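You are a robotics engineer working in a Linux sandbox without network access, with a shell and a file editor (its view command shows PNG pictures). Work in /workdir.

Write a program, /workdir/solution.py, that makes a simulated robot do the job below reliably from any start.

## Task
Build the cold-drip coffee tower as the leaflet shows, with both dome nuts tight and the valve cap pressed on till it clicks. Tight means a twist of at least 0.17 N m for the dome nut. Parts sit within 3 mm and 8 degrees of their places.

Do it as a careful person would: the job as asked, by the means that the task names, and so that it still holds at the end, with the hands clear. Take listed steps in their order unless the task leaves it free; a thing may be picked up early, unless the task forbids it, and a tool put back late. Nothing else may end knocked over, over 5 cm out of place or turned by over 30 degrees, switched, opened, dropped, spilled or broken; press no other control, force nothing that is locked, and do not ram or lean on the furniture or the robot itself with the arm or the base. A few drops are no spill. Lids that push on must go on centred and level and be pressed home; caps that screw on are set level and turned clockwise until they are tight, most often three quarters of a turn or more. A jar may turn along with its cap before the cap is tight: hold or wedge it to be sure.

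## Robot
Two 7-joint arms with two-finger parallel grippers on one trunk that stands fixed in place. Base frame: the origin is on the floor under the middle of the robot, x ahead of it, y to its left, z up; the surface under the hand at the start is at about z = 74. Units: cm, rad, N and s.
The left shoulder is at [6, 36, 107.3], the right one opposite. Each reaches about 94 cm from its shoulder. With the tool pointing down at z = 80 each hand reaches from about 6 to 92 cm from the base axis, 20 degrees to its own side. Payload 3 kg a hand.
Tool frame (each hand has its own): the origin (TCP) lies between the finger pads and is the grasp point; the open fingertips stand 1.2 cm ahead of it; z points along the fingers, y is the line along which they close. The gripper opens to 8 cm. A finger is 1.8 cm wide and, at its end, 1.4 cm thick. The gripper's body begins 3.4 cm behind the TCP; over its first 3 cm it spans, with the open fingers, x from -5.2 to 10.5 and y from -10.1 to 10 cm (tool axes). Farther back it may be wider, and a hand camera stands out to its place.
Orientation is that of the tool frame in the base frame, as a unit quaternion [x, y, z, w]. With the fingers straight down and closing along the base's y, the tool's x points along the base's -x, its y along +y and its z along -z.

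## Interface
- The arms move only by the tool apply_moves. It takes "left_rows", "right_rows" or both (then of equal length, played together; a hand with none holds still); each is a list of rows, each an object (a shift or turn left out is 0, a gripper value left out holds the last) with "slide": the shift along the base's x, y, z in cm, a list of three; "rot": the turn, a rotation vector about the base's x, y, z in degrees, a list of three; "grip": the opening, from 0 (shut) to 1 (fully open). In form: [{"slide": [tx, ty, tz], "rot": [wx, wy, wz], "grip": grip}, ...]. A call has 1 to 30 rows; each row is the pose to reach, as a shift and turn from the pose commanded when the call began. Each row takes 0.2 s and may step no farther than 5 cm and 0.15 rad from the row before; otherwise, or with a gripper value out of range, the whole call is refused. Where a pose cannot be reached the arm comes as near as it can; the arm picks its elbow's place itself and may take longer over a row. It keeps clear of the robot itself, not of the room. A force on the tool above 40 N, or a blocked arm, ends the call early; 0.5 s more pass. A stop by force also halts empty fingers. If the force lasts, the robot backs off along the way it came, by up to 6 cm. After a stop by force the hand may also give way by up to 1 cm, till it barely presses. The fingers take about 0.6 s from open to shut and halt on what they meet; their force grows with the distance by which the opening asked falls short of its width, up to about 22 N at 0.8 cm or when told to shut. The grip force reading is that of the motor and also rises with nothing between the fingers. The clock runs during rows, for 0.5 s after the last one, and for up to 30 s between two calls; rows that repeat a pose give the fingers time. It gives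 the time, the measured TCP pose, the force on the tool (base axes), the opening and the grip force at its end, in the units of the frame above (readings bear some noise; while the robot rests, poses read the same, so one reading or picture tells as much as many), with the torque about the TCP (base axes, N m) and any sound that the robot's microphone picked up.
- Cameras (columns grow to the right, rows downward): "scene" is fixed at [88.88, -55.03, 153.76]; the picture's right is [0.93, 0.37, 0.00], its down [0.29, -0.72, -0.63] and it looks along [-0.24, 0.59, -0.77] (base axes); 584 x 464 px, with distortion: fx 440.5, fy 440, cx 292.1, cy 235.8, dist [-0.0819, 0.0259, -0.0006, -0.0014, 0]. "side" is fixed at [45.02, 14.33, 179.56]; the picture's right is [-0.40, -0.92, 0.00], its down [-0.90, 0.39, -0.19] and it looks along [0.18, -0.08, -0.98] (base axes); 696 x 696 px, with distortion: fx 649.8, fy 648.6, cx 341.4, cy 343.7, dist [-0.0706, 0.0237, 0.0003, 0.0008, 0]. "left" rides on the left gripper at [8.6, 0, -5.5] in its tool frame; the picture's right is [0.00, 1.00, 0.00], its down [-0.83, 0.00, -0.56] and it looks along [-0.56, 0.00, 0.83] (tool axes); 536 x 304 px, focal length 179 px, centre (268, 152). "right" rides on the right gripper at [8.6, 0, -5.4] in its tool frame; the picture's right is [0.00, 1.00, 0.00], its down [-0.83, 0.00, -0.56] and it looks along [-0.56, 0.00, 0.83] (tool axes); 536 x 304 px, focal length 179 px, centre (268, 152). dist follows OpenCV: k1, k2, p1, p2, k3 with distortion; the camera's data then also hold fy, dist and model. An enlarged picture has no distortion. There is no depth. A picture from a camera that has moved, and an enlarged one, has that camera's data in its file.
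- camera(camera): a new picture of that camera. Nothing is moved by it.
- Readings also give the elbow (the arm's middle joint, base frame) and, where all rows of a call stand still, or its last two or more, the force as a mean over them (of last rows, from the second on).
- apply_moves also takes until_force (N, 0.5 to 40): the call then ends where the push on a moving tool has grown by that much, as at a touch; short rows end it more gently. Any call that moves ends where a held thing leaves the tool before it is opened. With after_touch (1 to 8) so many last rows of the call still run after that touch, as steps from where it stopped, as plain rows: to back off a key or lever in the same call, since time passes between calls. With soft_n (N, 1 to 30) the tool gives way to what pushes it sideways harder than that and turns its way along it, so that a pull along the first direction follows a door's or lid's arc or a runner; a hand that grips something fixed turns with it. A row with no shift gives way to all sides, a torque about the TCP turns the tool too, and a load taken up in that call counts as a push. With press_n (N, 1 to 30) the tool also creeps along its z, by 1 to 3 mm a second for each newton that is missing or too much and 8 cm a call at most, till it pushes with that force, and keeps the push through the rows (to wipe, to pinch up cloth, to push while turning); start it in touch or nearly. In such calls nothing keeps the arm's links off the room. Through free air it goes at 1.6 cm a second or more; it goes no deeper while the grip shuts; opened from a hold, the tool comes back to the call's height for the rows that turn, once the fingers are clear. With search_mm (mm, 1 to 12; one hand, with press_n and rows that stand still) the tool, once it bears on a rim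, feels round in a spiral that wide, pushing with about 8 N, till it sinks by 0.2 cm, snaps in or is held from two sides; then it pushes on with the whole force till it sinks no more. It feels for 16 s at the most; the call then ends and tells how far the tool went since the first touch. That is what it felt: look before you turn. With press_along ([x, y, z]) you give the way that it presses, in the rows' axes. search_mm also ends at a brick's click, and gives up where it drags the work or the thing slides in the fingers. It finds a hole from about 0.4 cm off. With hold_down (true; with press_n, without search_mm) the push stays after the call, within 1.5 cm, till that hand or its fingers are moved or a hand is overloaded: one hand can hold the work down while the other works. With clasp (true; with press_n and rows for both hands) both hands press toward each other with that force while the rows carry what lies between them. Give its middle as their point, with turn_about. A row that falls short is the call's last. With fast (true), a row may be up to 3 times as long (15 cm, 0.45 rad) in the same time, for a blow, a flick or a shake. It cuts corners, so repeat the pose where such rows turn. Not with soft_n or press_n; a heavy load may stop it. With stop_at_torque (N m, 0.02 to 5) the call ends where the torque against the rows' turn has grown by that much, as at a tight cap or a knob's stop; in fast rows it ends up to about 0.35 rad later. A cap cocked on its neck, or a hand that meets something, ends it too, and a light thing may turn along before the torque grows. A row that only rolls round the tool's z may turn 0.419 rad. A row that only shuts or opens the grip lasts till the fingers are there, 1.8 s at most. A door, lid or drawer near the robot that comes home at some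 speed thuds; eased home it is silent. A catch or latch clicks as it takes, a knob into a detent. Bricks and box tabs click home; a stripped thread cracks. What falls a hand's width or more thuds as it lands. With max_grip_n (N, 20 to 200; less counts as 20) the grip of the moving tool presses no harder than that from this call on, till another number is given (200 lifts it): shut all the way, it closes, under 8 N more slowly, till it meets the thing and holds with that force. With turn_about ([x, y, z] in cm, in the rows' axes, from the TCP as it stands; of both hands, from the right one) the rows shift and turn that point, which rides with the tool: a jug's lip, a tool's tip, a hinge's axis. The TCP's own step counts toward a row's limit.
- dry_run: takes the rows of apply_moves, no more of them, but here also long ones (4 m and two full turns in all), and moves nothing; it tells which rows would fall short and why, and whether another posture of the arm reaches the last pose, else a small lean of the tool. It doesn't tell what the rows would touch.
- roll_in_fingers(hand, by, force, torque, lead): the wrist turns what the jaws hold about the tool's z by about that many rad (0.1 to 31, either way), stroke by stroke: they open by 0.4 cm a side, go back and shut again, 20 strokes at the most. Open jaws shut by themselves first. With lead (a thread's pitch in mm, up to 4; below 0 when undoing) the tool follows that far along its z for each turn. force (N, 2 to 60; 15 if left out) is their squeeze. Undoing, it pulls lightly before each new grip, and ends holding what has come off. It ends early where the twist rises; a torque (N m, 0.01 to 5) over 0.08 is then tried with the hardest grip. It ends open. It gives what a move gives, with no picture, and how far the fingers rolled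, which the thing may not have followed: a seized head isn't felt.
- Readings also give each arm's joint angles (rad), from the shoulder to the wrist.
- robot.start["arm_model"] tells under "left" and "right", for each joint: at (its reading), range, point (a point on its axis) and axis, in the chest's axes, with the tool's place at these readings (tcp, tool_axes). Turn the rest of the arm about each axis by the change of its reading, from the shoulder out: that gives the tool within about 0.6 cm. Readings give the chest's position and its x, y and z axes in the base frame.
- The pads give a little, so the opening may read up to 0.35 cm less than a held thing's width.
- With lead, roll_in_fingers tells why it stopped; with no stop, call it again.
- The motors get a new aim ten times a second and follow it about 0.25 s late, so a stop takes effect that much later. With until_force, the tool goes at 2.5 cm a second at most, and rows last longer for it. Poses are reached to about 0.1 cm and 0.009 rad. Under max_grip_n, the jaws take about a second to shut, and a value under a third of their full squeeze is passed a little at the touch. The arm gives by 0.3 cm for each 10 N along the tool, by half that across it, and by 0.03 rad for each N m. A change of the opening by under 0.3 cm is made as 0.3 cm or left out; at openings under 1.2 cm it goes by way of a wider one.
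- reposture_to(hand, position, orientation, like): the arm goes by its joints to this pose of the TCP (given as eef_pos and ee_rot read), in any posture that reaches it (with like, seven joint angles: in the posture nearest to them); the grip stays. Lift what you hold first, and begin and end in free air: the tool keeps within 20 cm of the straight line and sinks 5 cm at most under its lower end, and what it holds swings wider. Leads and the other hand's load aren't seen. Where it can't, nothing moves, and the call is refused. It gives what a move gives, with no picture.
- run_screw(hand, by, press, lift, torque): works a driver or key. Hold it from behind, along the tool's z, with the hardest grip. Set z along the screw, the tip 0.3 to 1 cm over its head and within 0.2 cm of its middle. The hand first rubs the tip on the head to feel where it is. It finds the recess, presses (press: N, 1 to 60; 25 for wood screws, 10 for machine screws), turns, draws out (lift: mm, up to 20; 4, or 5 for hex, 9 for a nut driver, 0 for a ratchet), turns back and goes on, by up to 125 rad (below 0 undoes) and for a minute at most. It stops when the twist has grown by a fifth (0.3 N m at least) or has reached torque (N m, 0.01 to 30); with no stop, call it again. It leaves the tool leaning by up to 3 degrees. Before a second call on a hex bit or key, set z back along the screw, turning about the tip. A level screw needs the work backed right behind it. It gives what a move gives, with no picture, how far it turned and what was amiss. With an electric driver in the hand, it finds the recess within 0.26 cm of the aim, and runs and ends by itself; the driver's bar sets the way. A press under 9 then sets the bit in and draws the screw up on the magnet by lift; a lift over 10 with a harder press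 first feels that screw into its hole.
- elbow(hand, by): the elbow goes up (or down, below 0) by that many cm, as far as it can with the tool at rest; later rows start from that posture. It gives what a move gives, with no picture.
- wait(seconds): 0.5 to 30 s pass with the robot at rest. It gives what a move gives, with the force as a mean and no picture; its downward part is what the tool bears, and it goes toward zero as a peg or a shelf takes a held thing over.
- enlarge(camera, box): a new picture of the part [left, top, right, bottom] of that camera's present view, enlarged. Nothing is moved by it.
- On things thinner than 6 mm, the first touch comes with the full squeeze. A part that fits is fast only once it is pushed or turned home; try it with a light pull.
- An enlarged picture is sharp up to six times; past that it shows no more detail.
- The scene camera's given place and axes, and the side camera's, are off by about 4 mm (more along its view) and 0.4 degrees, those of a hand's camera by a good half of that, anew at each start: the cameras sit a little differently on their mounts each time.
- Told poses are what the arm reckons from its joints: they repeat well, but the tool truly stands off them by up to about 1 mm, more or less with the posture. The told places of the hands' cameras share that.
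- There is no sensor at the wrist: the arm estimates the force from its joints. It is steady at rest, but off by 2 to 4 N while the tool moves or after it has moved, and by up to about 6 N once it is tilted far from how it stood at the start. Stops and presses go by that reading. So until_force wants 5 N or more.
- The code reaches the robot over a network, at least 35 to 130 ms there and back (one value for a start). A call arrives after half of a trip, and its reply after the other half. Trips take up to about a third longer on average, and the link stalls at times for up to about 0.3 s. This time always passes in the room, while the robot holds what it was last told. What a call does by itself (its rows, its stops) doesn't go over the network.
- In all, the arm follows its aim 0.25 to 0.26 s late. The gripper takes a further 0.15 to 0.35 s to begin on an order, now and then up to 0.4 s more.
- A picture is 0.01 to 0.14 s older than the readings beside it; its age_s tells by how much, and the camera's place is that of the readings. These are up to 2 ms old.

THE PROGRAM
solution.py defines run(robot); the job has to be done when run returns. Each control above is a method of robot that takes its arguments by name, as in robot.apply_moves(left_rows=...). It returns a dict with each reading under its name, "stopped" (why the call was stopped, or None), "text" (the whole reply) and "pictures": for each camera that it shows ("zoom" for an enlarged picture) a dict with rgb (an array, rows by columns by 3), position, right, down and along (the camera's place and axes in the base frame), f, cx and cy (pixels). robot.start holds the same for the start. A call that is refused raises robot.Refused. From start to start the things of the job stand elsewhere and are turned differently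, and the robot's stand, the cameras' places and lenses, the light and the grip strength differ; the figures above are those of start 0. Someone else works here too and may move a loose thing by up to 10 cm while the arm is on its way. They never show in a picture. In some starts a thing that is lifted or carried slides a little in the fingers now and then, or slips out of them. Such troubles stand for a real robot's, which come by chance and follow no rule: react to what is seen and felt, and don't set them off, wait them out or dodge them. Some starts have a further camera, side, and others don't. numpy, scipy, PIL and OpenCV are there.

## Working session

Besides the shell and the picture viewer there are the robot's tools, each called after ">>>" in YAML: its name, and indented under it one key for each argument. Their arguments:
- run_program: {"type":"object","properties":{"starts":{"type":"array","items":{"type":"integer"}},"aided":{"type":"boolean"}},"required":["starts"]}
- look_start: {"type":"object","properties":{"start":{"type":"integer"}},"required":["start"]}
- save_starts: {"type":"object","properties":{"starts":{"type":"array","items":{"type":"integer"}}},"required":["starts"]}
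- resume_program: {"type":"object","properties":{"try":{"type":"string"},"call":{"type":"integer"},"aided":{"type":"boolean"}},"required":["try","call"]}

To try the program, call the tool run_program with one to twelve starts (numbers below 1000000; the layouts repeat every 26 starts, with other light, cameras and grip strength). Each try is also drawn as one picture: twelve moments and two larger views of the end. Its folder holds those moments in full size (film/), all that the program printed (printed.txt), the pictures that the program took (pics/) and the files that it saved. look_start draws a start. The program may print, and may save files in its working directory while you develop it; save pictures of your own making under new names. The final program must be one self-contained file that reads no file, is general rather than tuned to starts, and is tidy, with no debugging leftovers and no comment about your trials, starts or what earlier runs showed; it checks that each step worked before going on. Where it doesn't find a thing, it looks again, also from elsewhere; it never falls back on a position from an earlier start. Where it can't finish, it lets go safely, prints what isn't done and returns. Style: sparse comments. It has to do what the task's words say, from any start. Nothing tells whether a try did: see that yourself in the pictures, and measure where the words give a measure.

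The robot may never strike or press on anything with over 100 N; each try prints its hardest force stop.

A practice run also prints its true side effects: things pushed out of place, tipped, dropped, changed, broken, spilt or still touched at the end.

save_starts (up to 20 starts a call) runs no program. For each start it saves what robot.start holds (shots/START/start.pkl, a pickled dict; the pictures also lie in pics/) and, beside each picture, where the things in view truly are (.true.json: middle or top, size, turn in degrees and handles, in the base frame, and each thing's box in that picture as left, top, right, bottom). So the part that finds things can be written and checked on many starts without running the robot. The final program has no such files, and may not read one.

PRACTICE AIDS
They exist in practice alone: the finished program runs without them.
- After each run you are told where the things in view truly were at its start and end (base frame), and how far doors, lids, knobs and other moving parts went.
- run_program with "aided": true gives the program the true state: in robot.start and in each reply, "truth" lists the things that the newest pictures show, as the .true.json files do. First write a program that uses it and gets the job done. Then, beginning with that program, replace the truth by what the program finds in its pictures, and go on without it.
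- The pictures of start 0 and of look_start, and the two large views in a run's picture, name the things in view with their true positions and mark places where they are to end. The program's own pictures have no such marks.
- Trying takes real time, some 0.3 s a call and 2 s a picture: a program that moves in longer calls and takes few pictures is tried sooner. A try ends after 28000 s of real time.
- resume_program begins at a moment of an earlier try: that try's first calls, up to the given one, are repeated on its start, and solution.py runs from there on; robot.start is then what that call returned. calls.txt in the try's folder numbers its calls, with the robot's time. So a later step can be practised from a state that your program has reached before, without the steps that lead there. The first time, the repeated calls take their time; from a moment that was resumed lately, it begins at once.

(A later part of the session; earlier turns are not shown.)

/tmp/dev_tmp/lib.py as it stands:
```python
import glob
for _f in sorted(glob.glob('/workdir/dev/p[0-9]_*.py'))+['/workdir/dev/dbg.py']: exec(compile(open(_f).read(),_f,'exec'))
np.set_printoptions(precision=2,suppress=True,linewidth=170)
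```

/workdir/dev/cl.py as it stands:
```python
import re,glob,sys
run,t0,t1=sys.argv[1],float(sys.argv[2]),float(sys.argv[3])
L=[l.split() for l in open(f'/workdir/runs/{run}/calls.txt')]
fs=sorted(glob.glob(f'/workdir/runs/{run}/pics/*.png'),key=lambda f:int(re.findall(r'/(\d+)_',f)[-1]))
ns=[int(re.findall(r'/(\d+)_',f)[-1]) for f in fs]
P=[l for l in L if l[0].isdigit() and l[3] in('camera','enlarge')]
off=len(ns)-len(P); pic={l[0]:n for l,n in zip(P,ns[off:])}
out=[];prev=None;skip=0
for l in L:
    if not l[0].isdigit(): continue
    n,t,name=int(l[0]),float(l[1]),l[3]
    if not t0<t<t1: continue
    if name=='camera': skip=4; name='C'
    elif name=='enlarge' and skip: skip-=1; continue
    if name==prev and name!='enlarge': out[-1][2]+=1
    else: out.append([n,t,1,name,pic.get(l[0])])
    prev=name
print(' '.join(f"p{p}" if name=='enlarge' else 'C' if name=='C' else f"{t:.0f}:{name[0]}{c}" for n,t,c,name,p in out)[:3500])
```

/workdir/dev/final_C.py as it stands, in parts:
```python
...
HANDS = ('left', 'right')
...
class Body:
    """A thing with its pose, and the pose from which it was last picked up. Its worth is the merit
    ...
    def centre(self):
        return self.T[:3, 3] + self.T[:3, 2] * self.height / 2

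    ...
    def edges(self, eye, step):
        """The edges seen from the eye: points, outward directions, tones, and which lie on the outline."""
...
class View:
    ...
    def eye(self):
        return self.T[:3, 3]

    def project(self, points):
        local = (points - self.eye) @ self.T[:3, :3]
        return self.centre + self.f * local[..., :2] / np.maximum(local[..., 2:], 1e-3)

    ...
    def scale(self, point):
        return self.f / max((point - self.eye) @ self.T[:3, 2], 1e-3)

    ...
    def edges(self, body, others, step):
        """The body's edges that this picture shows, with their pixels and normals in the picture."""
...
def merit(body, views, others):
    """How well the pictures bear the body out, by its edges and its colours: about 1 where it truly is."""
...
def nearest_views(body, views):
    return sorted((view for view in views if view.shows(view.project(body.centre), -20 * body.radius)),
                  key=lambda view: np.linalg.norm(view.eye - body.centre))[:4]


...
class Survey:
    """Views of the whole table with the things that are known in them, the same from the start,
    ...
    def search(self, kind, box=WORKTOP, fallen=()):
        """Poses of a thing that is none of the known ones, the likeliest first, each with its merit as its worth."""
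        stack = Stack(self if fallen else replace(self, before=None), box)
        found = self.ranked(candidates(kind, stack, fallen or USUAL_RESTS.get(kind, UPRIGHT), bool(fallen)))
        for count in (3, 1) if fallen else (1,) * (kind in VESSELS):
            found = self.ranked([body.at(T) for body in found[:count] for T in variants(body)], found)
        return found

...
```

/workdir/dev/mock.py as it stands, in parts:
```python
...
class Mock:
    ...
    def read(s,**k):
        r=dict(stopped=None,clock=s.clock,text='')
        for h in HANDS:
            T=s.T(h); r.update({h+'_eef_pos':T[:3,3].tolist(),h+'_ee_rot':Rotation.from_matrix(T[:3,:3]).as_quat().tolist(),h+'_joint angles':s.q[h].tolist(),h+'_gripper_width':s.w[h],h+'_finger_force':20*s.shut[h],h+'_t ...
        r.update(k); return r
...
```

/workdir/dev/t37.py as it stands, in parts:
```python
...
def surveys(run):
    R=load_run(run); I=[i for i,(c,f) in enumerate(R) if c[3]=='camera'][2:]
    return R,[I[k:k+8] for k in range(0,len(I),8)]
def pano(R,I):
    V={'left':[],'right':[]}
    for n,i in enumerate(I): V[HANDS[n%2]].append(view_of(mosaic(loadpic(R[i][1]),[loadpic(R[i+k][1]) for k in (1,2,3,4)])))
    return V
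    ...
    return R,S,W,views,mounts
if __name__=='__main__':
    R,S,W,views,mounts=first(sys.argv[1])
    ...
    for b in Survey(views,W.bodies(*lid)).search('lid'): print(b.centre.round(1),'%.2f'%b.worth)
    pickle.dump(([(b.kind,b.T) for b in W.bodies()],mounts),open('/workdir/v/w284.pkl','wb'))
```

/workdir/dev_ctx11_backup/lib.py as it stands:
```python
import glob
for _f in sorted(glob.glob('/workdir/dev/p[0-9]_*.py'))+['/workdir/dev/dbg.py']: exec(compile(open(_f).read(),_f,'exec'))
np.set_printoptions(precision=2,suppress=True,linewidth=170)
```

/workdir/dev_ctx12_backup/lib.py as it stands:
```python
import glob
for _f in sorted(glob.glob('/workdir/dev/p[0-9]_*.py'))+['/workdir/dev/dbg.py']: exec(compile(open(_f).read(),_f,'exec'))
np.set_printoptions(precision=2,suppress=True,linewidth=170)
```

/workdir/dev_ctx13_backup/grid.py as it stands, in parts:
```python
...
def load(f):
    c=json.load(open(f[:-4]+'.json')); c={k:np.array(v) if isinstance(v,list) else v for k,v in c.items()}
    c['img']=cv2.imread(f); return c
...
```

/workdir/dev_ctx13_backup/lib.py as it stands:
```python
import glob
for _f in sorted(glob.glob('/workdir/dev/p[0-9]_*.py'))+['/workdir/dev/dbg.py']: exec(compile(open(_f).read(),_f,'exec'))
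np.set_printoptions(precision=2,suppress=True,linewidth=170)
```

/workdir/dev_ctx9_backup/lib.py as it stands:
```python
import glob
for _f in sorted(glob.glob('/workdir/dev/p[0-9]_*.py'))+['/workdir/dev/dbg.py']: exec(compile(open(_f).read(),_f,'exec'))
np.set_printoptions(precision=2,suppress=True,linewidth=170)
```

```bash
cd /workdir; sed -n 175,342p dev/p4*.py
```

```text
    return seen * ringed * (np.mean(edges) + 0.7 * np.mean(colours))


def grounded(body, others):
    """The pose of a tilted part, laid on the table where it nearly lies so and touches nothing else."""
    T, tilt = body.T, angle(body.T[:3, 2], Z)
    if body.kind == 'shelf':
        T = turned(T, spin(T[:3, 0], 180 * (tilt > 90)), body.centre)
    elif tilt > 0.01 and body.kind in GRIPS:
        pitch = min(LYING.get(body.kind, (0, 90, 180)), key=lambda pitch: abs(pitch - tilt))
        points = body.skin()
        if abs(pitch - tilt) < (14 if body.radius > 2 else 35) and points[:, 2].min() < TABLE + 0.7 and all(
                other.distance(points).min() > 0.3 for other in others):
            T = turned(T, spin(unit(np.cross(Z, T[:3, 2])), pitch - tilt), body.centre)
            roll = np.degrees(np.arctan2(T[2, 1], T[2, 0])) * (pitch == 90 and body.kind not in ROUND)
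            T = shifted(T @ pose(R=spin(Z, (roll + 45) % 90 - 45)), -Z)
    return shifted(T, max(TABLE - body.at(T).skin()[:, 2].min(), 0) * Z * (body.kind in GRIPS))


def nearest_views(body, views):
    return sorted((view for view in views if view.shows(view.project(body.centre), -20 * body.radius)),
                  key=lambda view: np.linalg.norm(view.eye - body.centre))[:4]


def refit(body, views, others, rough=1.0):
    """Fits a thing on the table to the nearest views that show it, and gives its merit."""
    near = nearest_views(body, views)
    for reach in (0.5, 0.3):
        fit(body, near, others, freedom(body, rough), reach)
    worth = merit(body, [view for view in near if not view.slack.any()], others)
    body.T = grounded(body, others)
    return worth


def turned_over(body):
    return turned(body.T, spin(body.T[:3, 0], 180), body.centre)


def is_mistaken(body, view, others):
    """Whether a close view shows a flat part to lie the other way up than thought."""
    facing, (radius, depth) = angle(body.T[:3, 2], view.eye - body.centre), UNDERSIDES[body.kind]
    above, below = [body.at(T) for T in (body.T, turned_over(body))][::1 if facing < 90 else -1]
    for reach in (0.5, 0.2):
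        shares = [fit(seen, [view], others, motions_at(body.centre, shifts=[0.35 * X, 0.35 * Y]), reach)
                  for seen in (above, below)]
    circle = Body('circle', below.T, (disc(radius, depth, depth + 0.01, '', 'b'),))
    underside = fit(circle, [view], others, motions_at(body.centre, shifts=0.07 * np.eye(3)), 0.12)
    underside += 0.45 * (shares[1] - shares[0])
    in_sight = abs(facing - 90) > 20 and len(view.edges(circle, others, 0.2)[0]) > 8
    return in_sight and (underside > 0.55 if facing < 90 else underside < 0.44)


def is_borne(body, others):
    """Whether the table and the other things could keep the body as it lies."""
    points = body.skin()
    gaps = np.min([points[:, 2] - TABLE] + [0.7 * other.distance(points) for other in others], 0)
    feet = np.float32(points[gaps < 0.35, :2])
    if not len(feet) or gaps.min() <= -0.4:
        return False
    return cv2.pointPolygonTest(cv2.convexHull(feet), body.centre[:2], True) > -1.2


def variants(body):
    """Poses that look much like this one."""
    along, level = body.T[:3, 2], unit(np.cross(body.T[:3, 2], Z) + 1e-6 * X)
    if body.kind == 'shelf':
        return [shifted(turned(body.T, spin(body.T[:3, 0], roll), body.centre), rise * Z)
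                for roll in (0, 15, -15, 40, -40, 70, -70) for rise in (0, 1.2, -1.2)]
    if body.radius < 2:
        return [shifted(resting(body.kind, (0, pitch, 0), yaw).T, body.centre * (1, 1, 0) + lift * Z)
                for lift in (0, max(body.centre[2] - TABLE - 1.1, 0))
                for pitch, yaw in [(0, 0), *product((90,), range(0, 360, 30))]]
    slides = (0, 0.1, -0.1, 0.2, -0.2) + (0.5, -0.5) * (body.kind == 'needle')
    return [shifted(turned(body.T, spin(level, flip) @ spin(along, roll), body.centre), slide * body.height * along)
            for flip, slide, roll in product((0, 180) if along[2] < 0.7 else (0,), slides,
                                             (0,) if body.kind in ROUND else (0, 30, -30))]


def truer_pose(body, worth, views, others):
    """Another pose for a small or flat part, if close views show that it does not lie as was thought."""
    rivals = [body.at(T) for T in variants(body)] if body.radius < 2 and worth < 1.2 else []
    worths = [refit(rival, views, others) for rival in rivals]
    if rivals and max(worths) > worth + 0.2:
        return rivals[np.argmax(worths)].T
    return turned_over(body) if body.kind in UNDERSIDES and is_mistaken(body, views[0], others) else None


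def tipped(T, leans):
    """An upright part's pose, and the same tipped to all sides by these angles, each with the number of sides."""
    return [turned(T, spin(spin(Z, way) @ X, lean), carry(T, 1.5 * Z))
            for lean, ways in ((0, 1),) + leans for way in np.arange(ways) * 360 / ways]


def leanings(body):
    """The poses into which a part may tip in its seat: only the needle has much play."""
    upright = pose(body.T[:3, 3] + 1.5 * (body.T[:3, 2] - Z))
    return tipped(upright, ((3.3, 6), (6.5, 10))) if body.kind == 'needle' else []


def lodgings(place):
    """The poses other than the right one in which a part may come to rest when it drops onto its seat."""
    if place.kind == 'needle':
        return [pose(carry(place.T, R @ (tip, 0, 1.7)), R @ spin(Y, lean)) for R in spin(Z, np.arange(0, 360, 20))
                for tip, lean in ((1.2, 9), (0, 19), (-1.2, 28), (-2.5, 35))]
    rises = np.arange(0.7, GRIPS[place.kind].depth + 0.5, 0.7)
    return [shifted(T, rise * Z) for rise in rises for T in tipped(place.T, ((9, 6), (20, 8)))]


@dataclass
class Survey:
    """Views of the whole table with the things that are known in them, the same from the start,
    and the things that a close look has shown not to be where they seemed."""
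    views: list
    known: list
    before: 'Survey' = None
    phantoms: list = ()

    def shows(self, body):
        return merit(body, nearest_views(body, self.views), self.known)

    def distrust(self, body):
        return 0.15 * sum(old.kind == body.kind and together(old, body, 3.0) for old in self.phantoms)

    def judge(self, body):
        """Fits a guess and gives its merit, less where it is unlikely to lie so or is mimicked by the background."""
        worth = refit(body, self.views, self.known)
        entered = [other for other in self.known if other.distance(body.centre) < min(0.3, body.width - 0.9)]
        if entered:
            return worth * (body.kind == 'shelf' and entered[0].kind in POSTS and body.centre[2] > TABLE + 10)
        if body.kind not in GRIPS or worth < 0.4:
            return worth
        on_rest = body.kind == 'shelf' and body.T[2, 2] > 0.9 and body.centre[2] < TABLE + 2.6
        worth -= 0.2 * (not on_rest and not is_borne(body, self.known)) + 0.12 * (body.T[2, 2] < -0.7)
        lengthwise = 2 * body.radius * body.T[:3, 0 if body.kind == 'shelf' else 2]
        if body.radius > 5 and abs(lengthwise[2]) < 5:
            worth -= max(0.3, *(self.shows(body.at(shifted(body.T, way * lengthwise))) for way in (1, -1))) - 0.3
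        if self.before and not any(old.kind == body.kind and together(old, body, 2.0) for old in self.before.known):
            worth -= 1.5 * max(self.before.shows(body) - 0.25, 0)
        return worth - self.distrust(body)

    def ranked(self, bodies, found=()):
        for body in bodies:
            body.worth = self.judge(body)
        return sorted([*found, *bodies], key=lambda body: -body.worth)

    def search(self, kind, box=WORKTOP, fallen=()):
        """Poses of a thing that is none of the known ones, the likeliest first, each with its merit as its worth."""
        stack = Stack(self if fallen else replace(self, before=None), box)
        found = self.ranked(candidates(kind, stack, fallen or USUAL_RESTS.get(kind, UPRIGHT), bool(fallen)))
        for count in (3, 1) if fallen else (1,) * (kind in VESSELS):
            found = self.ranked([body.at(T) for body in found[:count] for T in variants(body)], found)
        return found

    def lodged(self, place):
        """The likeliest pose of a part that has dropped onto its place: in the seat, askew, or lying beside it."""
        right, askew = ([place.at(T) for T in poses] for poses in ([place.T] + leanings(place), lodgings(place)))
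        for body in right + askew:
            body.worth = refit(body, self.views, self.known, 0.6) - self.distrust(body)
        (x, y), floor = place.centre[:2], place.T[2, 3] - TABLE
        if floor > 5 and all(body.worth < 0.9 for body in right + askew):
            rests = fallen_rests(place.kind) + HANGING * (place.kind == 'shelf')
            rests = [(roll, pitch, floor + lift) for roll, pitch, lift in rests]
            askew += self.search(place.kind, (x - 9, x + 9, y - 9, y + 9), rests)
        for body in askew:
            body.worth -= 0.12
        return max(right + askew, key=lambda body: body.worth)

    def locate(self, lost):
```

```bash
cd /workdir; sed -n 1,118p dev/p8*.py; grep -n "phantom" dev/p*.py; cat runs/042_start284/printed.txt | head -40
```

```text
# ---------------------------------------------------------------- keeping track of things

SURVEY = (((46, 40), (46, -8)), ((46, 8), (46, -42)), ((66, 4), (66, -40)), ((66, 40), (66, -4)))
SURVEY_SHIFTS = np.array([(0, 0), (-6, 6), (-3, -6)])
KIT = ('base', 'full rack', 'leaflet', 'shelf', 'shelf', 'rest', 'holder', 'tank', 'glass', 'flask', 'lid', 'funnel',
       'sieve', 'filter', 'cap', 'nut', 'nut')


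class World:
    """What is known of the table, and the moves that keep clear of it."""

    def __init__(self, robot):
        self.rig = Rig(robot)
        self.tower, self.loose, self.fixtures, self.missing, self.phantoms = [], [], [], [], []
        self.clutter, self.area, self.before, self.held, self.grasped = None, None, None, {}, None

    def bodies(self, *but):
        return [body for body in self.tower + self.loose + self.fixtures if body not in but]

    def round_about(self, *but):
        """All that may hide a thing."""
        return self.bodies(*but) + self.in_hands()

    def scene(self, hand, *but):
        idle = other(hand)
        balls = self.rig.arms[idle].all_balls(self.rig.joints(idle), self.rig.width(idle))
        return Scene(self.bodies(*but), balls, self.clutter)

    def travel(self, hand, goal, opening=None):
        rig, balls = self.rig, hand_balls(max(opening or 0, self.rig.width(hand)))
        if hand in self.held:
            part, hold = self.held[hand]
            balls = np.vstack([balls, np.insert(part.at(inverse(hold)).skin(), 3, 0, 1)])
        for T in rig.arms[hand].route(rig.joints(hand), rig.tool(hand), goal, self.scene(hand), balls):
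            rig.move(hand, T, opening, 3.0 if hand in self.held else 4.5)

    def park(self, hand):
        rig, arm = self.rig, self.rig.arms[hand]
        if not rig.parked(hand) or rig.width(hand) < 7.5:
            self.travel(hand, arm.home, 8.0)
        if np.abs(rig.joints(hand) - arm.home_joints).max() > 0.15:
            rig.reposture(hand)

    def photograph(self, shift):
        """Views of the whole table, by hand."""
        rig, views = self.rig, {hand: [] for hand in HANDS}
        z = max([112] + [body.T[2, 3] + body.height + 6 for body in self.tower])
        rig.move_both({hand: lifted(rig.tool(hand), z) for hand in HANDS})
        for spots in SURVEY:
            rig.move_both({hand: pose(np.r_[spot + shift, z], DOWN) for hand, spot in zip(HANDS, spots)})
            for hand in HANDS:
                views[hand].append(rig.panorama(hand))
        rig.move_both({hand: lifted(rig.arms[hand].home, z) for hand in HANDS})
        for hand in HANDS:
            self.park(hand)
        return views

    def calibrate(self, hand, base, wide):
        rig, close = self.rig, []
        near, far = (vantages(rig.arms[hand], base.centre, distance, self.scene(hand), 3) for distance in (27, 41))
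        for T in near + far[::-1]:
            self.travel(hand, T)
            close.append(rig.look(hand, base.skin()))
        self.park(hand)
        close.append(rig.look(hand, base.skin()))
        mount, quality = calibrate(base.at(base.T), close + wide, self.bodies(base))
        if len(close) < 4 or quality < 0.45:
            raise Trouble(f'the {hand} camera could not be calibrated')
        rig.mounts[hand] = mount
        for view in wide:
            view.T = view.told @ mount

    def find(self, views):
        """Looks for the missing things. Of those that were seen before, the surest is taken first."""
        def locate(body):
            return Survey(views, self.bodies(), self.before, self.phantoms).locate(body)

        guesses = {body: locate(body) for body in self.missing if body.T is not None}
        for body in sorted(self.missing, key=lambda body: -guesses[body].worth if guesses.get(body) else 0):
            seen = guesses.get(body)
            if body.T is None or seen and any(together(seen, part, 2.5) for part in self.loose):
                seen = locate(body)
            if seen:
                self.missing.remove(body)
                body.T, body.origin, body.worth = seen.T, seen.T, seen.worth
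                if body.kind == 'full rack':
                    self.fixtures.append(Body('rack', body.T))
                    self.loose += [Body(kind, body.T @ pose((x, 0, z))) for kind, x, z in RACKED]
                else:
                    group = self.tower if body.kind == 'base' else self.loose if body.kind in GRIPS else self.fixtures
                    group.append(body)

    def take_stock(self, views):
        self.tower, self.loose, self.fixtures, self.missing = [], [], [], [Body(kind) for kind in KIT]
        self.find(views)
        if not self.tower:
            raise Trouble('the base is not to be seen')

    def recheck(self, views):
        """Fits all things anew. Parts that no longer show as well as they did count as missing."""
        for body in [self.tower[0]] + [body for body in self.fixtures if body.kind in ('holder', 'rack')]:
            seen = body.at(body.T)
            if refit(seen, views, self.bodies(body)) < 0.4:
                seen = Survey(views, self.bodies(body, *self.tower * (body.kind == 'base'))).locate(body) or body
            if body.kind != 'base':
                body.T = seen.T
            elif np.abs(seen.skin() - body.skin()).max() > 0.35:
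                self.move_tower(seen.T @ pose(R=spin(Z, 180 * (seen.T[:, 0] @ body.T[:, 0] < 0))))
        for part in [part for part in self.loose if part.worth]:
            seen = part.at(part.T)
            if part.worth < np.inf and refit(seen, views, self.bodies(part)) > min(part.worth - 0.1, 0.85):
                part.T = seen.T
            else:
                self.loose.remove(part)
                self.missing.append(part)

dev/p4_find.py:290:    phantoms: list = ()
dev/p4_find.py:296:        return 0.15 * sum(old.kind == body.kind and together(old, body, 3.0) for old in self.phantoms)
dev/p8_world.py:16:        self.tower, self.loose, self.fixtures, self.missing, self.phantoms = [], [], [], [], []
dev/p8_world.py:78:            return Survey(views, self.bodies(), self.before, self.phantoms).locate(body)
dev/p9_build.py:206:                self.phantoms.append(part.at(part.T))
dev/p9_build.py:499:        survey = Survey([], self.bodies(), phantoms=self.phantoms)
Trouble: the lid is no longer where it was
Trouble: the lid is no longer where it was
Trouble: no lid is found
Trouble: no lid is found
Trouble: the lid is no longer where it was
Trouble: no lid is found
Trouble: the lid is no longer where it was
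Trouble: no lid is found
Not done: step 16, the lid.
Not done: step 17, the cap.
```

```bash
cd /workdir; sed -n 1,174p dev/p4*.py
```

```text
# ---------------------------------------------------------------- finding things

CELL = 0.4
WORKTOP = (34, 106, -56, 58)
# The ways in which things are first looked for: roll, pitch and height over the table.
UPRIGHT = ((0, 0, 0),)
VESSEL_RESTS = ((0, 0, 0.4), (0, 55, 0), (0, 90, 0))
POST_RESTS = ((0, 0, 0), (0, 0, 1.0), (0, 0, 2.8))
USUAL_RESTS = {'glass': VESSEL_RESTS, 'tank': VESSEL_RESTS, 'lower post': POST_RESTS, 'upper post': POST_RESTS,
               'leaflet': ((0, -60, 0),), 'shelf': ((0, 0, 0), (0, 0, 1.4), (0, 8, 0), (20, 0, 0))}
# The same over its seat for a shelf that has fallen onto a post and hangs there by one of its holes.
HANGING = list(product((0, 12), (0, 10, -10, 20, -20, 30, -30), (-1.5, -3, -4.5, -6)))
# The pitches at which round and long parts can lie on the bare table.
LYING = {'glass': (55, 90), 'tank': (55, 90), 'needle': (88,), 'filter': (0, 112),
         'lower post': (0, 90), 'upper post': (0, 90)}
# The least merit with which a thing counts as found, where that is not the usual.
FAIR_MERIT = {'base': 0.45, 'shelf': 0.5, 'rest': 0.5, 'holder': 0.5, 'glass': 0.55, 'nut': 0.8, 'cap': 0.8}


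class Stack:
    """What several views show on level planes over a part of the table: materials and edges,
    less those that were there from the start."""
    MARGIN = 80

    def __init__(self, survey, box):
        self.views, self.covers, self.cache = survey.views, [view.cover(survey.known) for view in survey.views], {}
        self.corner = np.array([box[0], box[2]], float)
        self.shape = int((box[1] - box[0]) / CELL), int((box[3] - box[2]) / CELL)
        self.before = survey.before and Stack(Survey(survey.before.views, survey.before.known + survey.known), box)

    def level(self, view, image, z, outside=0):
        plane = view.T[:3, :3].T @ np.array([CELL * Y, CELL * X, np.r_[self.corner, z] - view.eye]).T
        to_pixels = np.vstack([view.f * plane[:2] + np.outer(view.centre, plane[2]), plane[2]])
        return cv2.warpPerspective(image, to_pixels, self.shape[::-1], borderValue=outside,
                                   flags=cv2.WARP_INVERSE_MAP | cv2.INTER_LINEAR)

    def layer(self, tone, z):
        if (tone, z) not in self.cache:
            total, count = 0, np.zeros(self.shape, np.float32)
            for view, cover in zip(self.views, self.covers):
                seen = cv2.erode(np.uint8(self.level(view, cover, z, 999) < z - 0.1), None)
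                if tone == 'edge':
                    down, across = np.gradient(self.level(view, view.smooth(2.0), z) / LEVELS, axis=(0, 1))
                    value = np.sum(np.square(down + 1j * across), 2)
                    value /= np.abs(value) + 0.07 ** 2
                else:
                    value = self.level(view, view.tone(tone), z) / np.float32(255)
                total, count = total + value * seen, count + seen
            self.cache[tone, z] = np.pad(total / np.maximum(count, 1.2), self.MARGIN)
            if self.before:
                self.cache[tone, z] -= self.before.layer(tone, z)
                self.before.cache.clear()
        return self.cache[tone, z]

    def match(self, T, marks):
        """For every shift over the table, how well all that marks a thing shows."""
        total = 0
        for tone, share, points, weights in marks:
            if tone == 'edge':
                weights = np.square(weights @ T[:2, :3].T @ (1, -1j)) / len(weights)
            score = 0
            for (x, y, z), weight in zip(carry(T, points).tolist(), weights.tolist()):
                i, j = self.MARGIN + round(x / CELL), self.MARGIN + round(y / CELL)
                score += weight * self.layer(tone, round(2 * z) / 2)[i:i + self.shape[0], j:j + self.shape[1]]
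            total += share * np.sqrt(np.maximum(score.real, 0))
        return np.square(total / sum(mark[1] for mark in marks))


def marks_of(kind):
    """A thing's upper edges, and points just inside and outside it that should and should not have its colour."""
    marks = []
    for s in SHAPES[kind]:
        if s.tone and s.edges:
            share = np.sqrt((s.a + s.b) * max(s.z1 - s.z0, 2.0)).item()
            xy, normal = (part[::2 if s.r == s.a else 1] for part in s.rim(2.0))
            zs = np.arange(s.z1 - min(0.25, (s.z1 - s.z0) / 2), s.z0, -2.5)
            inset = 0.05 if s.tone in RINGS else min(0.45, 0.6 * s.a)
            points = np.array([[*p, z] for offset in (-inset, 0.8) for p in xy + offset * normal for z in zs])
            marks.append((s.tone, share, points, np.repeat([2, -2], len(points) // 2) / len(points)))
            if s.a > 2 and not s.clear:
                xy, normal = np.hstack([rim.rim(2.0) for rim in (s,) + s.holes])
                marks.append(('edge', 2 * share, np.insert(xy, 2, s.z1, 1), np.insert(normal, 2, 0, 1)))
    total = sum(share for _, share, _, _ in marks)
    return [(tone, share / total, points, weights) for tone, share, points, weights in marks]


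def marks_from_above(body):
    """The same for a thing in any pose, from the edges that it shows from above."""
    points, out, tones, outline = body.edges(body.centre + 99 * Z, 0.8)
    points, out, stride = carry(inverse(body.T), points), unit(out * (1, 1, 0)) @ body.T[:3, :3], len(points) // 40 + 1
    marks = [('edge', 1.0, points[::stride], out[::stride])]
    for tone in sorted(set(tones[outline]) - {''}):
        k = np.flatnonzero(outline & (tones == tone))[::stride]
        pairs = np.vstack([points[k] + way * out[k] for way in (-0.4, 0.6)])
        marks.append((tone, len(k) * stride / outline.sum(), pairs, np.repeat([1, -1], len(k)) / len(k)))
    return marks


def resting(kind, rest, yaw):
    """The thing at rest on the table, with its middle over the origin."""
    roll, pitch, lift = rest
    body = Body(kind, pose(R=spin(Z, yaw) @ spin(Y, pitch) @ spin(X, roll)))
    lowest = min(body.hull(s)[:, 2].min() for s in body.solids if s.tone)
    return body.at(shifted(body.T, np.r_[-body.centre[:2], TABLE + lift - lowest]))


def fallen_rests(kind):
    """The ways in which a thing may lie after a fall: on the table, on other things or against them."""
    if kind == 'shelf':
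        return list(product((0, 12, 25, 50, 90), (0, 8, -8, 17, -17), (0, 1.4, 2.8)))
    pitches = np.linspace(1, 179, 19 if Body(kind).height > 10 else 9)
    return list(product((0,), pitches, (0, 1.0, 2.0, 3.2)))


def candidates(kind, stack, rests, fallen):
    found, long = [], Body(kind).height > 10
    for rest in rests:
        if kind == 'leaflet':
            yaws = np.arange(-24, 25, 3)
        elif kind in ROUND:
            yaws = np.arange(0, 360, 8 if long else 15) if 5 < rest[1] < 175 else [0]
        else:
            yaws = np.arange(0, 360 if any(rest[:2]) or 'rack' in kind else 180, 6)
        level = resting(kind, rest, 0)
        poses, marks = pose(R=spin(Z, yaws)) @ level.T, marks_of(kind)
        if fallen and not level.solids[-1].clear:
            marks = marks_from_above(level) + (marks if long and rest[1] < 45 else [])
        scores = np.array([stack.match(T, marks) for T in poses])
        best = scores.max(0)
        for i, j in np.argwhere((best == cv2.dilate(best, np.ones((9, 9)))) & (best > 0.06)):
            spot = np.r_[stack.corner + CELL * np.array([i, j]), 0]
            found.append((best[i, j], shifted(poses[scores[:, i, j].argmax()], spot)))
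    found.sort(key=lambda pair: -pair[0])
    chosen = []
    for score, T in found[:400]:
        near = [body for body in chosen if np.linalg.norm((body.centre - Body(kind, T).centre)[:2]) < 2.5]
        if score > 0.4 * found[0][0] and len(near) < 8 and len(chosen) < (40 if fallen else 7):
            chosen.append(Body(kind, T))
    return chosen


def freedom(body, rough=1.0):
    """The motions that a thing on the table may need, to come from a guess to its true pose."""
    along, square = body.T[:3, 2], body.kind not in ROUND
    tilt, level = angle(along, Z), unit(np.cross(along, Z) + 1e-6 * X)
    if body.kind == 'shelf':
        turns, rise = [5 * Z, 6 * body.T[:3, 0], 3 * body.T[:3, 1]], 0.6
    elif tilt < 0.01 or body.kind == 'leaflet':
        turns, rise = [(1.5 if 'post' in body.kind else 4) * Z] * square, 0.4 * (body.kind in VESSELS)
    else:
        turns, rise = [4 * level, 8 * Z if 20 < tilt < 160 else 4 * np.cross(level, along)] + [8 * along] * square, 0.3
    return motions_at(body.centre, rough * np.array(turns), rough * np.array([0.5 * X, 0.5 * Y, rise * Z]))


def merit(body, views, others):
    """How well the pictures bear the body out, by its edges and its colours: about 1 where it truly is."""
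    edges, colours, ring = [], [], [0.0]
    for view in views:
        scale = view.scale(body.centre)
        _, uv, normal, tones, outline = view.edges(body, others, 0.3)
        slopes = view.slopes(uv, normal, 8, 1.4 if scale > 25 else 0.9)
        edges += list(nearest_edges(slopes, np.zeros(len(uv)), np.full(len(uv), max(0.07 * scale, 1.0)))[1])
        for tone in set(tones) - {''}:
            if tone in RINGS:
                ring.append(np.mean(sample(view.tone(tone), (uv - 0.2 * scale * normal)[tones == tone])) / 255)
            else:
                inside, outside = (sample(view.tone(tone), uv + way * scale * normal) / 255 for way in (-0.3, 0.3))
                colours += list((inside - outside)[outline & (tones == tone)])
    if not colours:
        return 0.0
    seen = min(1.0, len(edges) / len(body.edges(views[0].eye, 0.3)[0]))
    ringed = min(1.0, 0.3 + 3 * max(ring)) if body.ringed else 1.0
```

```bash
cd /workdir; sed -n 185,235p dev/p9*.py; cat runs/042_start283/printed.txt | head -40
```

```text
        self.tried.append(way)
        return way

    def close_on(self, hand, part):
        if not -0.65 < self.rig.jaws(hand, 0) - GRIPS[part.kind].width < 0.15:
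            raise Trouble(f'the {part.kind} is not in the fingers')

    def grasp(self, part, way):
        rig, hand, grip = self.rig, way.hand, GRIPS[part.kind]
        balls, part.worth = hand_balls(grip.opening), np.inf

        def short_by(distance):
            T = part.T @ way.hold
            lowest = np.min(carry(T, balls[:, :3])[:, 2] - balls[:, 3])
            return backed(shifted(T, max(TABLE + 0.05 - lowest, 0) * Z), distance)

        self.travel(hand, short_by(BACK_OFF), grip.opening)
        for _ in range(3):
            seen, views = part.at(part.T), rig.watch(hand, part.skin())
            worth = refit(seen, views, self.bodies(part), 0.7)
            if worth < (0.22 if part.ringed else 0.45):
                self.phantoms.append(part.at(part.T))
                raise Trouble(f'the {part.kind} is no longer where it was')
            truer = truer_pose(seen, worth, views, self.bodies(part))
            if truer is not None:
                part.T, part.worth = truer, 0
                raise Trouble(f'the {part.kind} does not lie as it seemed to')
            moved, part.T = np.abs(seen.skin() - part.skin()).max(), seen.T
            rig.settle(hand, short_by(BACK_OFF if moved > 0.5 else BACK_OFF - 1))
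            if moved <= 0.5:
                break
        if rig.feel(hand, short_by(0.3), 10, 0.5):
            raise Trouble(f'the hand met something on its way to the {part.kind}')
        rig.settle(hand, short_by(0))
        hold = inverse(part.T) @ rig.tool(hand)
        self.close_on(hand, part)
        self.loose.remove(part)
        self.held[hand], self.grasped = (part, hold), hold

    def pick(self, part, way):
        self.grasp(part, way)
        self.wound = 0.0
        if self.at_seat(part, 4.5 if part.centre[2] < TABLE + 10 else 13):
            below = self.place_of(len(self.tower) - 1).centre[2] - part.centre[2]
            rise = GRIPS[part.kind].depth + HOVER + max(below, 0)
        else:
            rise, part.origin = LIFT, part.T
        self.rig.move(way.hand, shifted(self.rig.tool(way.hand), rise * Z), step=1.5)
        self.look_at_held(way.hand)

    def look_at_held(self, hand):
Trouble: stopped in row 5 (left hand): the held thing left the tool; the commanded pose is now the measured one
Trouble: stopped in row 5 (right hand): the held thing left the tool; the commanded pose is now the measured one
Trouble: stopped in row 8 (left hand): the held thing left the tool; the commanded pose is now the measured one
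Trouble: stopped in row 5 (right hand): the held thing left the tool; the commanded pose is now the measured one
Trouble: stopped in row 5 (right hand): the held thing left the tool; the commanded pose is now the measured one
Trouble: stopped in row 5 (left hand): the held thing left the tool; the commanded pose is now the measured one
Trouble: no nut is found
Trouble: no nut is found
Trouble: no nut is found
Trouble: no nut is found
Trouble: no nut is found
Trouble: the nut is no longer where it was
Trouble: no nut is found
Not done: step 13, the nut.
Not done: step 14, the tank.
Not done: step 15, the needle.
Not done: step 16, the lid.
Not done: step 17, the cap.
```

```bash
cd /workdir; export OMP_NUM_THREADS=1 OPENBLAS_NUM_THREADS=1; cat > dev/t38.py <<'E'
import sys
sys.argv=['x']
src=open('/workdir/dev/t37.py').read().split("if __name__")[0]
exec(src)
run='042_start284'
R,S=surveys(run)
B,mounts=pickle.load(open('/workdir/v/w284.pkl','rb'))
V=pano(R,S[0])
for h in HANDS:
    for v in V[h]: v.T=v.told@mounts[h]
views=V['left']+V['right']
known=[Body(k,T) for k,T in B if k!='lid']
for b in known: print(b.kind,b.centre.round(1))
sv=Survey(views,known)
f=sv.search('lid')
for b in f[:4]: print(b.centre.round(2),'%.2f'%b.worth)
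b=f[0]
tiles=[]
for v in nearest_views(b,views):
    print(v.eye.round(0),'%.2f'%merit(b,[v],known),v.slack.any())
    uv=v.project(b.centre); im=v.rgb.copy() if hasattr(v,'rgb') else None
    _,e,n,t,o=v.edges(b,known,0.3)
    x,y=np.int32(uv); r=int(9*v.scale(b.centre))
    c=im[max(y-r,0):y+r,max(x-r,0):x+r]
    s=400/c.shape[0]
    c=cv2.resize(c,None,fx=s,fy=s,interpolation=cv2.INTER_CUBIC)
    for p in e: cv2.circle(c,tuple(np.int32((p-(max(x-r,0),max(y-r,0))+0.5)*s).tolist()),1,(255,0,0),-1)
    tiles.append(cv2.resize(c,(400,400)))
Image.fromarray(np.hstack(tiles).astype(np.uint8)).save('/workdir/v/lid.png')
E
time python3 dev/t38.py 2>&1 | tail -40; grep -n "'lid'" dev/p2*.py
```

```text
base [67.8 -9.4 76. ]
lower post [ 77.9 -21.   81.8]
lower post [ 78.  -25.6  81.8]
upper post [ 78.1 -30.2  81.1]
upper post [ 78.1 -34.8  81.1]
needle [ 78.2 -39.5  79.8]
shelf [ 59.7 -33.1  75.9]
shelf [ 50.7 -33.3  75.9]
tank [62.2  5.8 78.8]
glass [61.5 21.1 78.2]
flask [70.4 31.1 77.8]
funnel [51.4 28.3 74.8]
sieve [78.6 -5.4 74.7]
filter [48.4 -8.6 76.2]
cap [58.8 -1.7 74.9]
nut [ 57.4 -13.1  74.9]
nut [ 50.  -17.8  74.9]
rack [ 78.1 -30.2  75.7]
leaflet [ 94.  -15.2  86.9]
rest [ 55.1 -33.2  74.7]
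holder [74.9 17.  75.7]
[49.18  2.5  74.8 ] 0.69
[72.25 38.81 74.8 ] 0.37
[51.48 41.36 74.8 ] 0.34
[ 39.72 -45.09  74.8 ] 0.26
[ 37.   8. 118.] 0.65 False
Traceback (most recent call last):
  File "/workdir/dev/t38.py", line 24, in <module>
    c=im[max(y-r,0):y+r,max(x-r,0):x+r]
      ~~^^^^^^^^^^^^^^^^^^^^^^^^^^^^^^^
TypeError: 'NoneType' object is not subscriptable
27:    'lid': (disc(2.52, 0, 0.7, 'dark', 'o', holes=(disc(0.68, 0, 0.7, '', ''),)),
42:ROUND = ('flask', 'funnel', 'glass', 'filter', 'sieve', 'nut', 'tank', 'needle', 'lid', 'cap')
47:UNDERSIDES = {'nut': (0.44, 0), 'cap': (0.6, 0.1), 'lid': (2.34, 0), 'funnel': (0.45, 0), 'sieve': (2.18, 0)}
73:    'needle': Grip(1.2, (10.2, 8.5), 8.4, 1.2), 'lid': Grip(5.8, (1.95, 2.15), 3.1),
80:         ('nut', -1, 26.2), ('tank', 0, 23.6), ('needle', 0, 24.8), ('lid', 0, 32.5), ('cap', 0, 34.6))
real	0m1.751s
user	0m1.615s
sys	0m0.144s
```

```bash
cd /workdir; grep -n "left the tool" runs/042_start283/calls.txt | cut -c1-200 | head; ls runs/042_start283 | head -20; tail -3 runs/042_start283/calls.txt | cut -c1-200
```

```text
calls.txt
film
film.png
pics
printed.txt
solution.py
1967 2195.5 s reposture_to
1968 2217.0 s enlarge
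1969 2217.1 s enlarge
```

```bash
cd /workdir; export OMP_NUM_THREADS=1 OPENBLAS_NUM_THREADS=1; grep -n "class View" -A32 dev/p3*.py | head -70; sed -n 25,30p dev/p2*.py
```

```text
51:class View:
52-    """A picture as log brightness and two log colour ratios, with its camera."""
53-
54-    def __init__(self, picture, mount=np.eye(4), screens=()):
55-        red, green, blue = np.moveaxis(np.log(picture['rgb'].astype(np.float32) + 16), 2, 0)
56-        self.image = np.int16(LEVELS * np.dstack([green, 2 * (red - green), 2 * (blue - green)]))
57-        self.told = pose(picture['position'], np.array([picture[k] for k in ('right', 'down', 'along')]).T)
58-        self.T = self.told @ mount
59-        self.f, self.centre = picture['f'], np.array([picture['cx'], picture['cy']]) - 0.5
60-        self.size = np.array(self.image.shape[1::-1])
61-        self.screens, self.slack, self.cache = screens, np.zeros((0, 6)), {}
62-
63-    @property
64-    def eye(self):
65-        return self.T[:3, 3]
66-
67-    def project(self, points):
68-        local = (points - self.eye) @ self.T[:3, :3]
69-        return self.centre + self.f * local[..., :2] / np.maximum(local[..., 2:], 1e-3)
70-
71-    def shows(self, uv, margin=3):
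72-        return np.all((uv > margin) & (uv < self.size - 1 - margin), -1)
73-
74-    def scale(self, point):
75-        return self.f / max((point - self.eye) @ self.T[:3, 2], 1e-3)
76-
77-    def smooth(self, sigma):
78-        if sigma not in self.cache:
79-            self.cache[sigma] = blur(self.image, sigma)
80-        return self.cache[sigma]
81-
82-    def tone(self, name):
83-        """How much each pixel looks like that material rather than like the table, from 0 to 255."""
    'needle': (disc(0.36, 0.6, 5.8, 'brass', 's'), disc(0.57, 5.9, 10.5, 'brass', 'o'),
               disc(0.45, 10.5, 10.8, 'brass', 't'), disc(0.15, 0, 0.6, 'brass', 'b')),
    'lid': (disc(2.52, 0, 0.7, 'dark', 'o', holes=(disc(0.68, 0, 0.7, '', ''),)),
            disc(2.9, 0.7, 1.6, 'dark', holes=(disc(0.68, 0.7, 1.6, '', 't'),))),
    'cap': (disc(1.2, 0, 1.8, 'black'),),
    'holder': (block(8.5, 3.5, 0, 3.5, 'oak', holes=(disc(1.45, 0, 3.5, '', 't', x=4.6),
```

View /workdir/runs/042_start283/film.png

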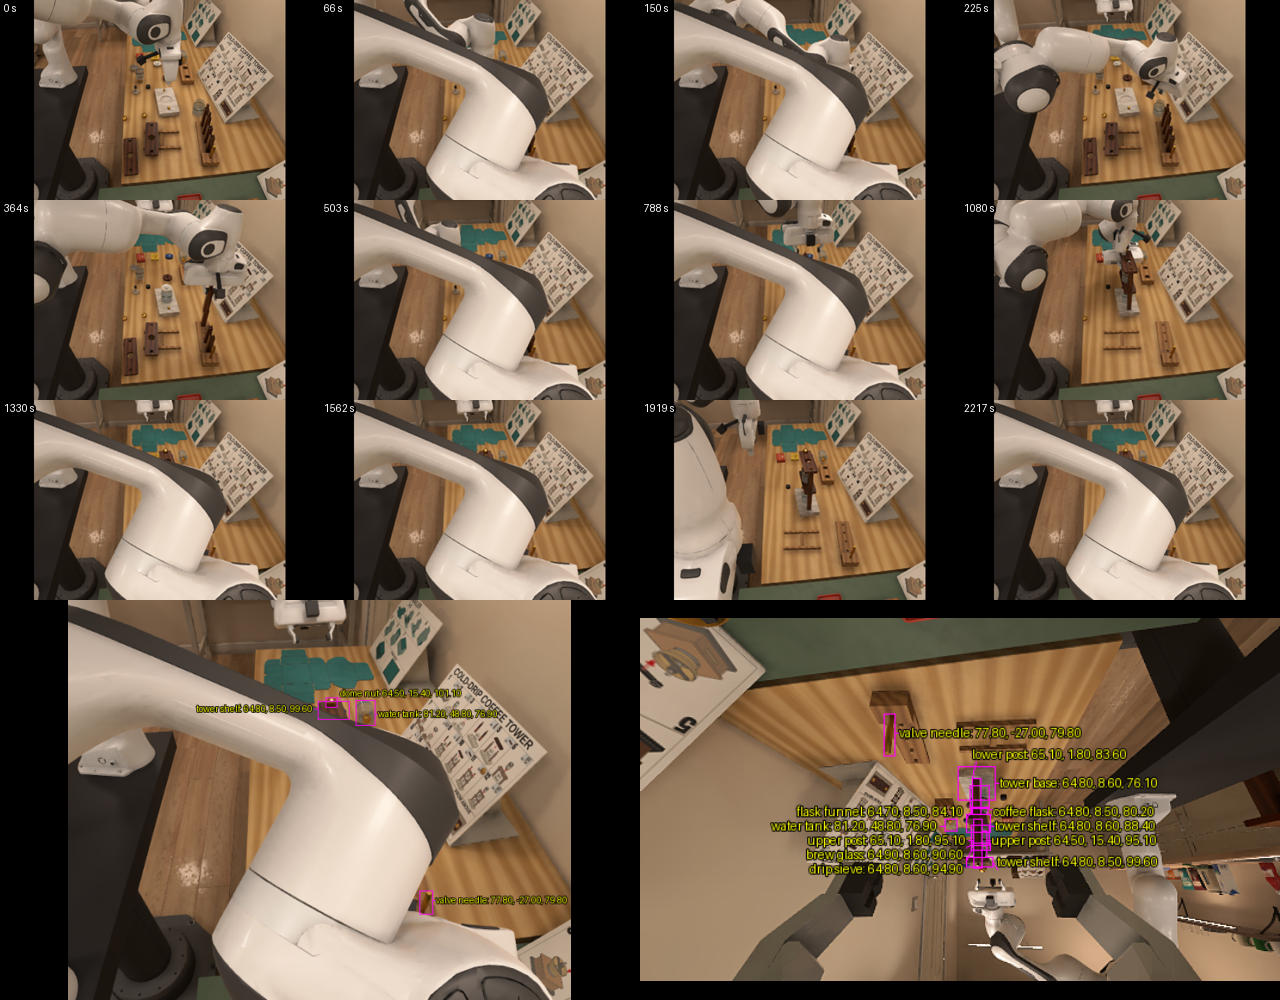

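```bash
cd /workdir; export OMP_NUM_THREADS=1 OPENBLAS_NUM_THREADS=1; sed -i 's/im=v.rgb.copy() if hasattr(v,.rgb.) else None/g=v.image.astype(float)\/LEVELS; im=np.clip(np.exp(np.dstack([g[...,0]+g[...,1]\/2,g[...,0],g[...,0]+g[...,2]\/2]))-16,0,255).astype(np.uint8)/' dev/t38.py; python3 dev/t38.py 2>&1 | tail -8; python3 dev/cl.py 042_start283 1080 1345 | cut -c1-100 | awk '{printf "%s | ", $0} NR%3==0{print ""}' | head -70
```

```text
[ 37.  -8. 117.] 0.81 False
[ 37.  40. 118.] 0.63 False
[ 37. -42. 118.] 0.09 False
Traceback (most recent call last):
  File "/workdir/dev/t38.py", line 29, in <module>
    Image.fromarray(np.hstack(tiles).astype(np.uint8)).save('/workdir/v/lid.png')
    ^^^^^
NameError: name 'Image' is not defined
1081:a64 p1010 p1011 1209:a1 p1013 p1014 1214:a1 p1016 p1017 1215:a9 p1027 1229:a12 1247:r1 1248:a5  | 
```

View /workdir/v/lid.png

```text
The path /workdir/v/lid.png does not exist. Please provide a valid path.
```

```bash
cd /workdir; export OMP_NUM_THREADS=1 OPENBLAS_NUM_THREADS=1; sed -i "s/^Image.fromarray.*/cv2.imwrite('\/workdir\/v\/lid.png',np.hstack(tiles)[...,::-1])/" dev/t38.py; python3 dev/t38.py 2>&1 | tail -4; python3 dev/cl.py 042_start283 1000 1345 | cut -c1-2500; cat dev/cl.py
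```

```text
[ 37.   8. 118.] 0.65 False
[ 37.  -8. 117.] 0.81 False
[ 37.  40. 118.] 0.63 False
[ 37. -42. 118.] 0.09 False
1003:a98 p1010 p1011 1209:a1 p1013 p1014 1214:a1 p1016 p1017 1215:a9 p1027 1229:a12 1247:r1 1248:a5 C 1263:a1 C 1265:a1 C 1269:a1 C 1274:a2 1278:r1 1279:a1 1280:r1 1305:a2 C 1313:a1 C 1316:a1 C 1320:a1 C 1325:a2 1329:r1 1330:a1 1331:r1
import re,glob,sys
run,t0,t1=sys.argv[1],float(sys.argv[2]),float(sys.argv[3])
L=[l.split() for l in open(f'/workdir/runs/{run}/calls.txt')]
fs=sorted(glob.glob(f'/workdir/runs/{run}/pics/*.png'),key=lambda f:int(re.findall(r'/(\d+)_',f)[-1]))
ns=[int(re.findall(r'/(\d+)_',f)[-1]) for f in fs]
P=[l for l in L if l[0].isdigit() and l[3] in('camera','enlarge')]
off=len(ns)-len(P); pic={l[0]:n for l,n in zip(P,ns[off:])}
out=[];prev=None;skip=0
for l in L:
    if not l[0].isdigit(): continue
    n,t,name=int(l[0]),float(l[1]),l[3]
    if not t0<t<t1: continue
    if name=='camera': skip=4; name='C'
    elif name=='enlarge' and skip: skip-=1; continue
    if name==prev and name!='enlarge': out[-1][2]+=1
    else: out.append([n,t,1,name,pic.get(l[0])])
    prev=name
print(' '.join(f"p{p}" if name=='enlarge' else 'C' if name=='C' else f"{t:.0f}:{name[0]}{c}" for n,t,c,name,p in out)[:3500])
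```

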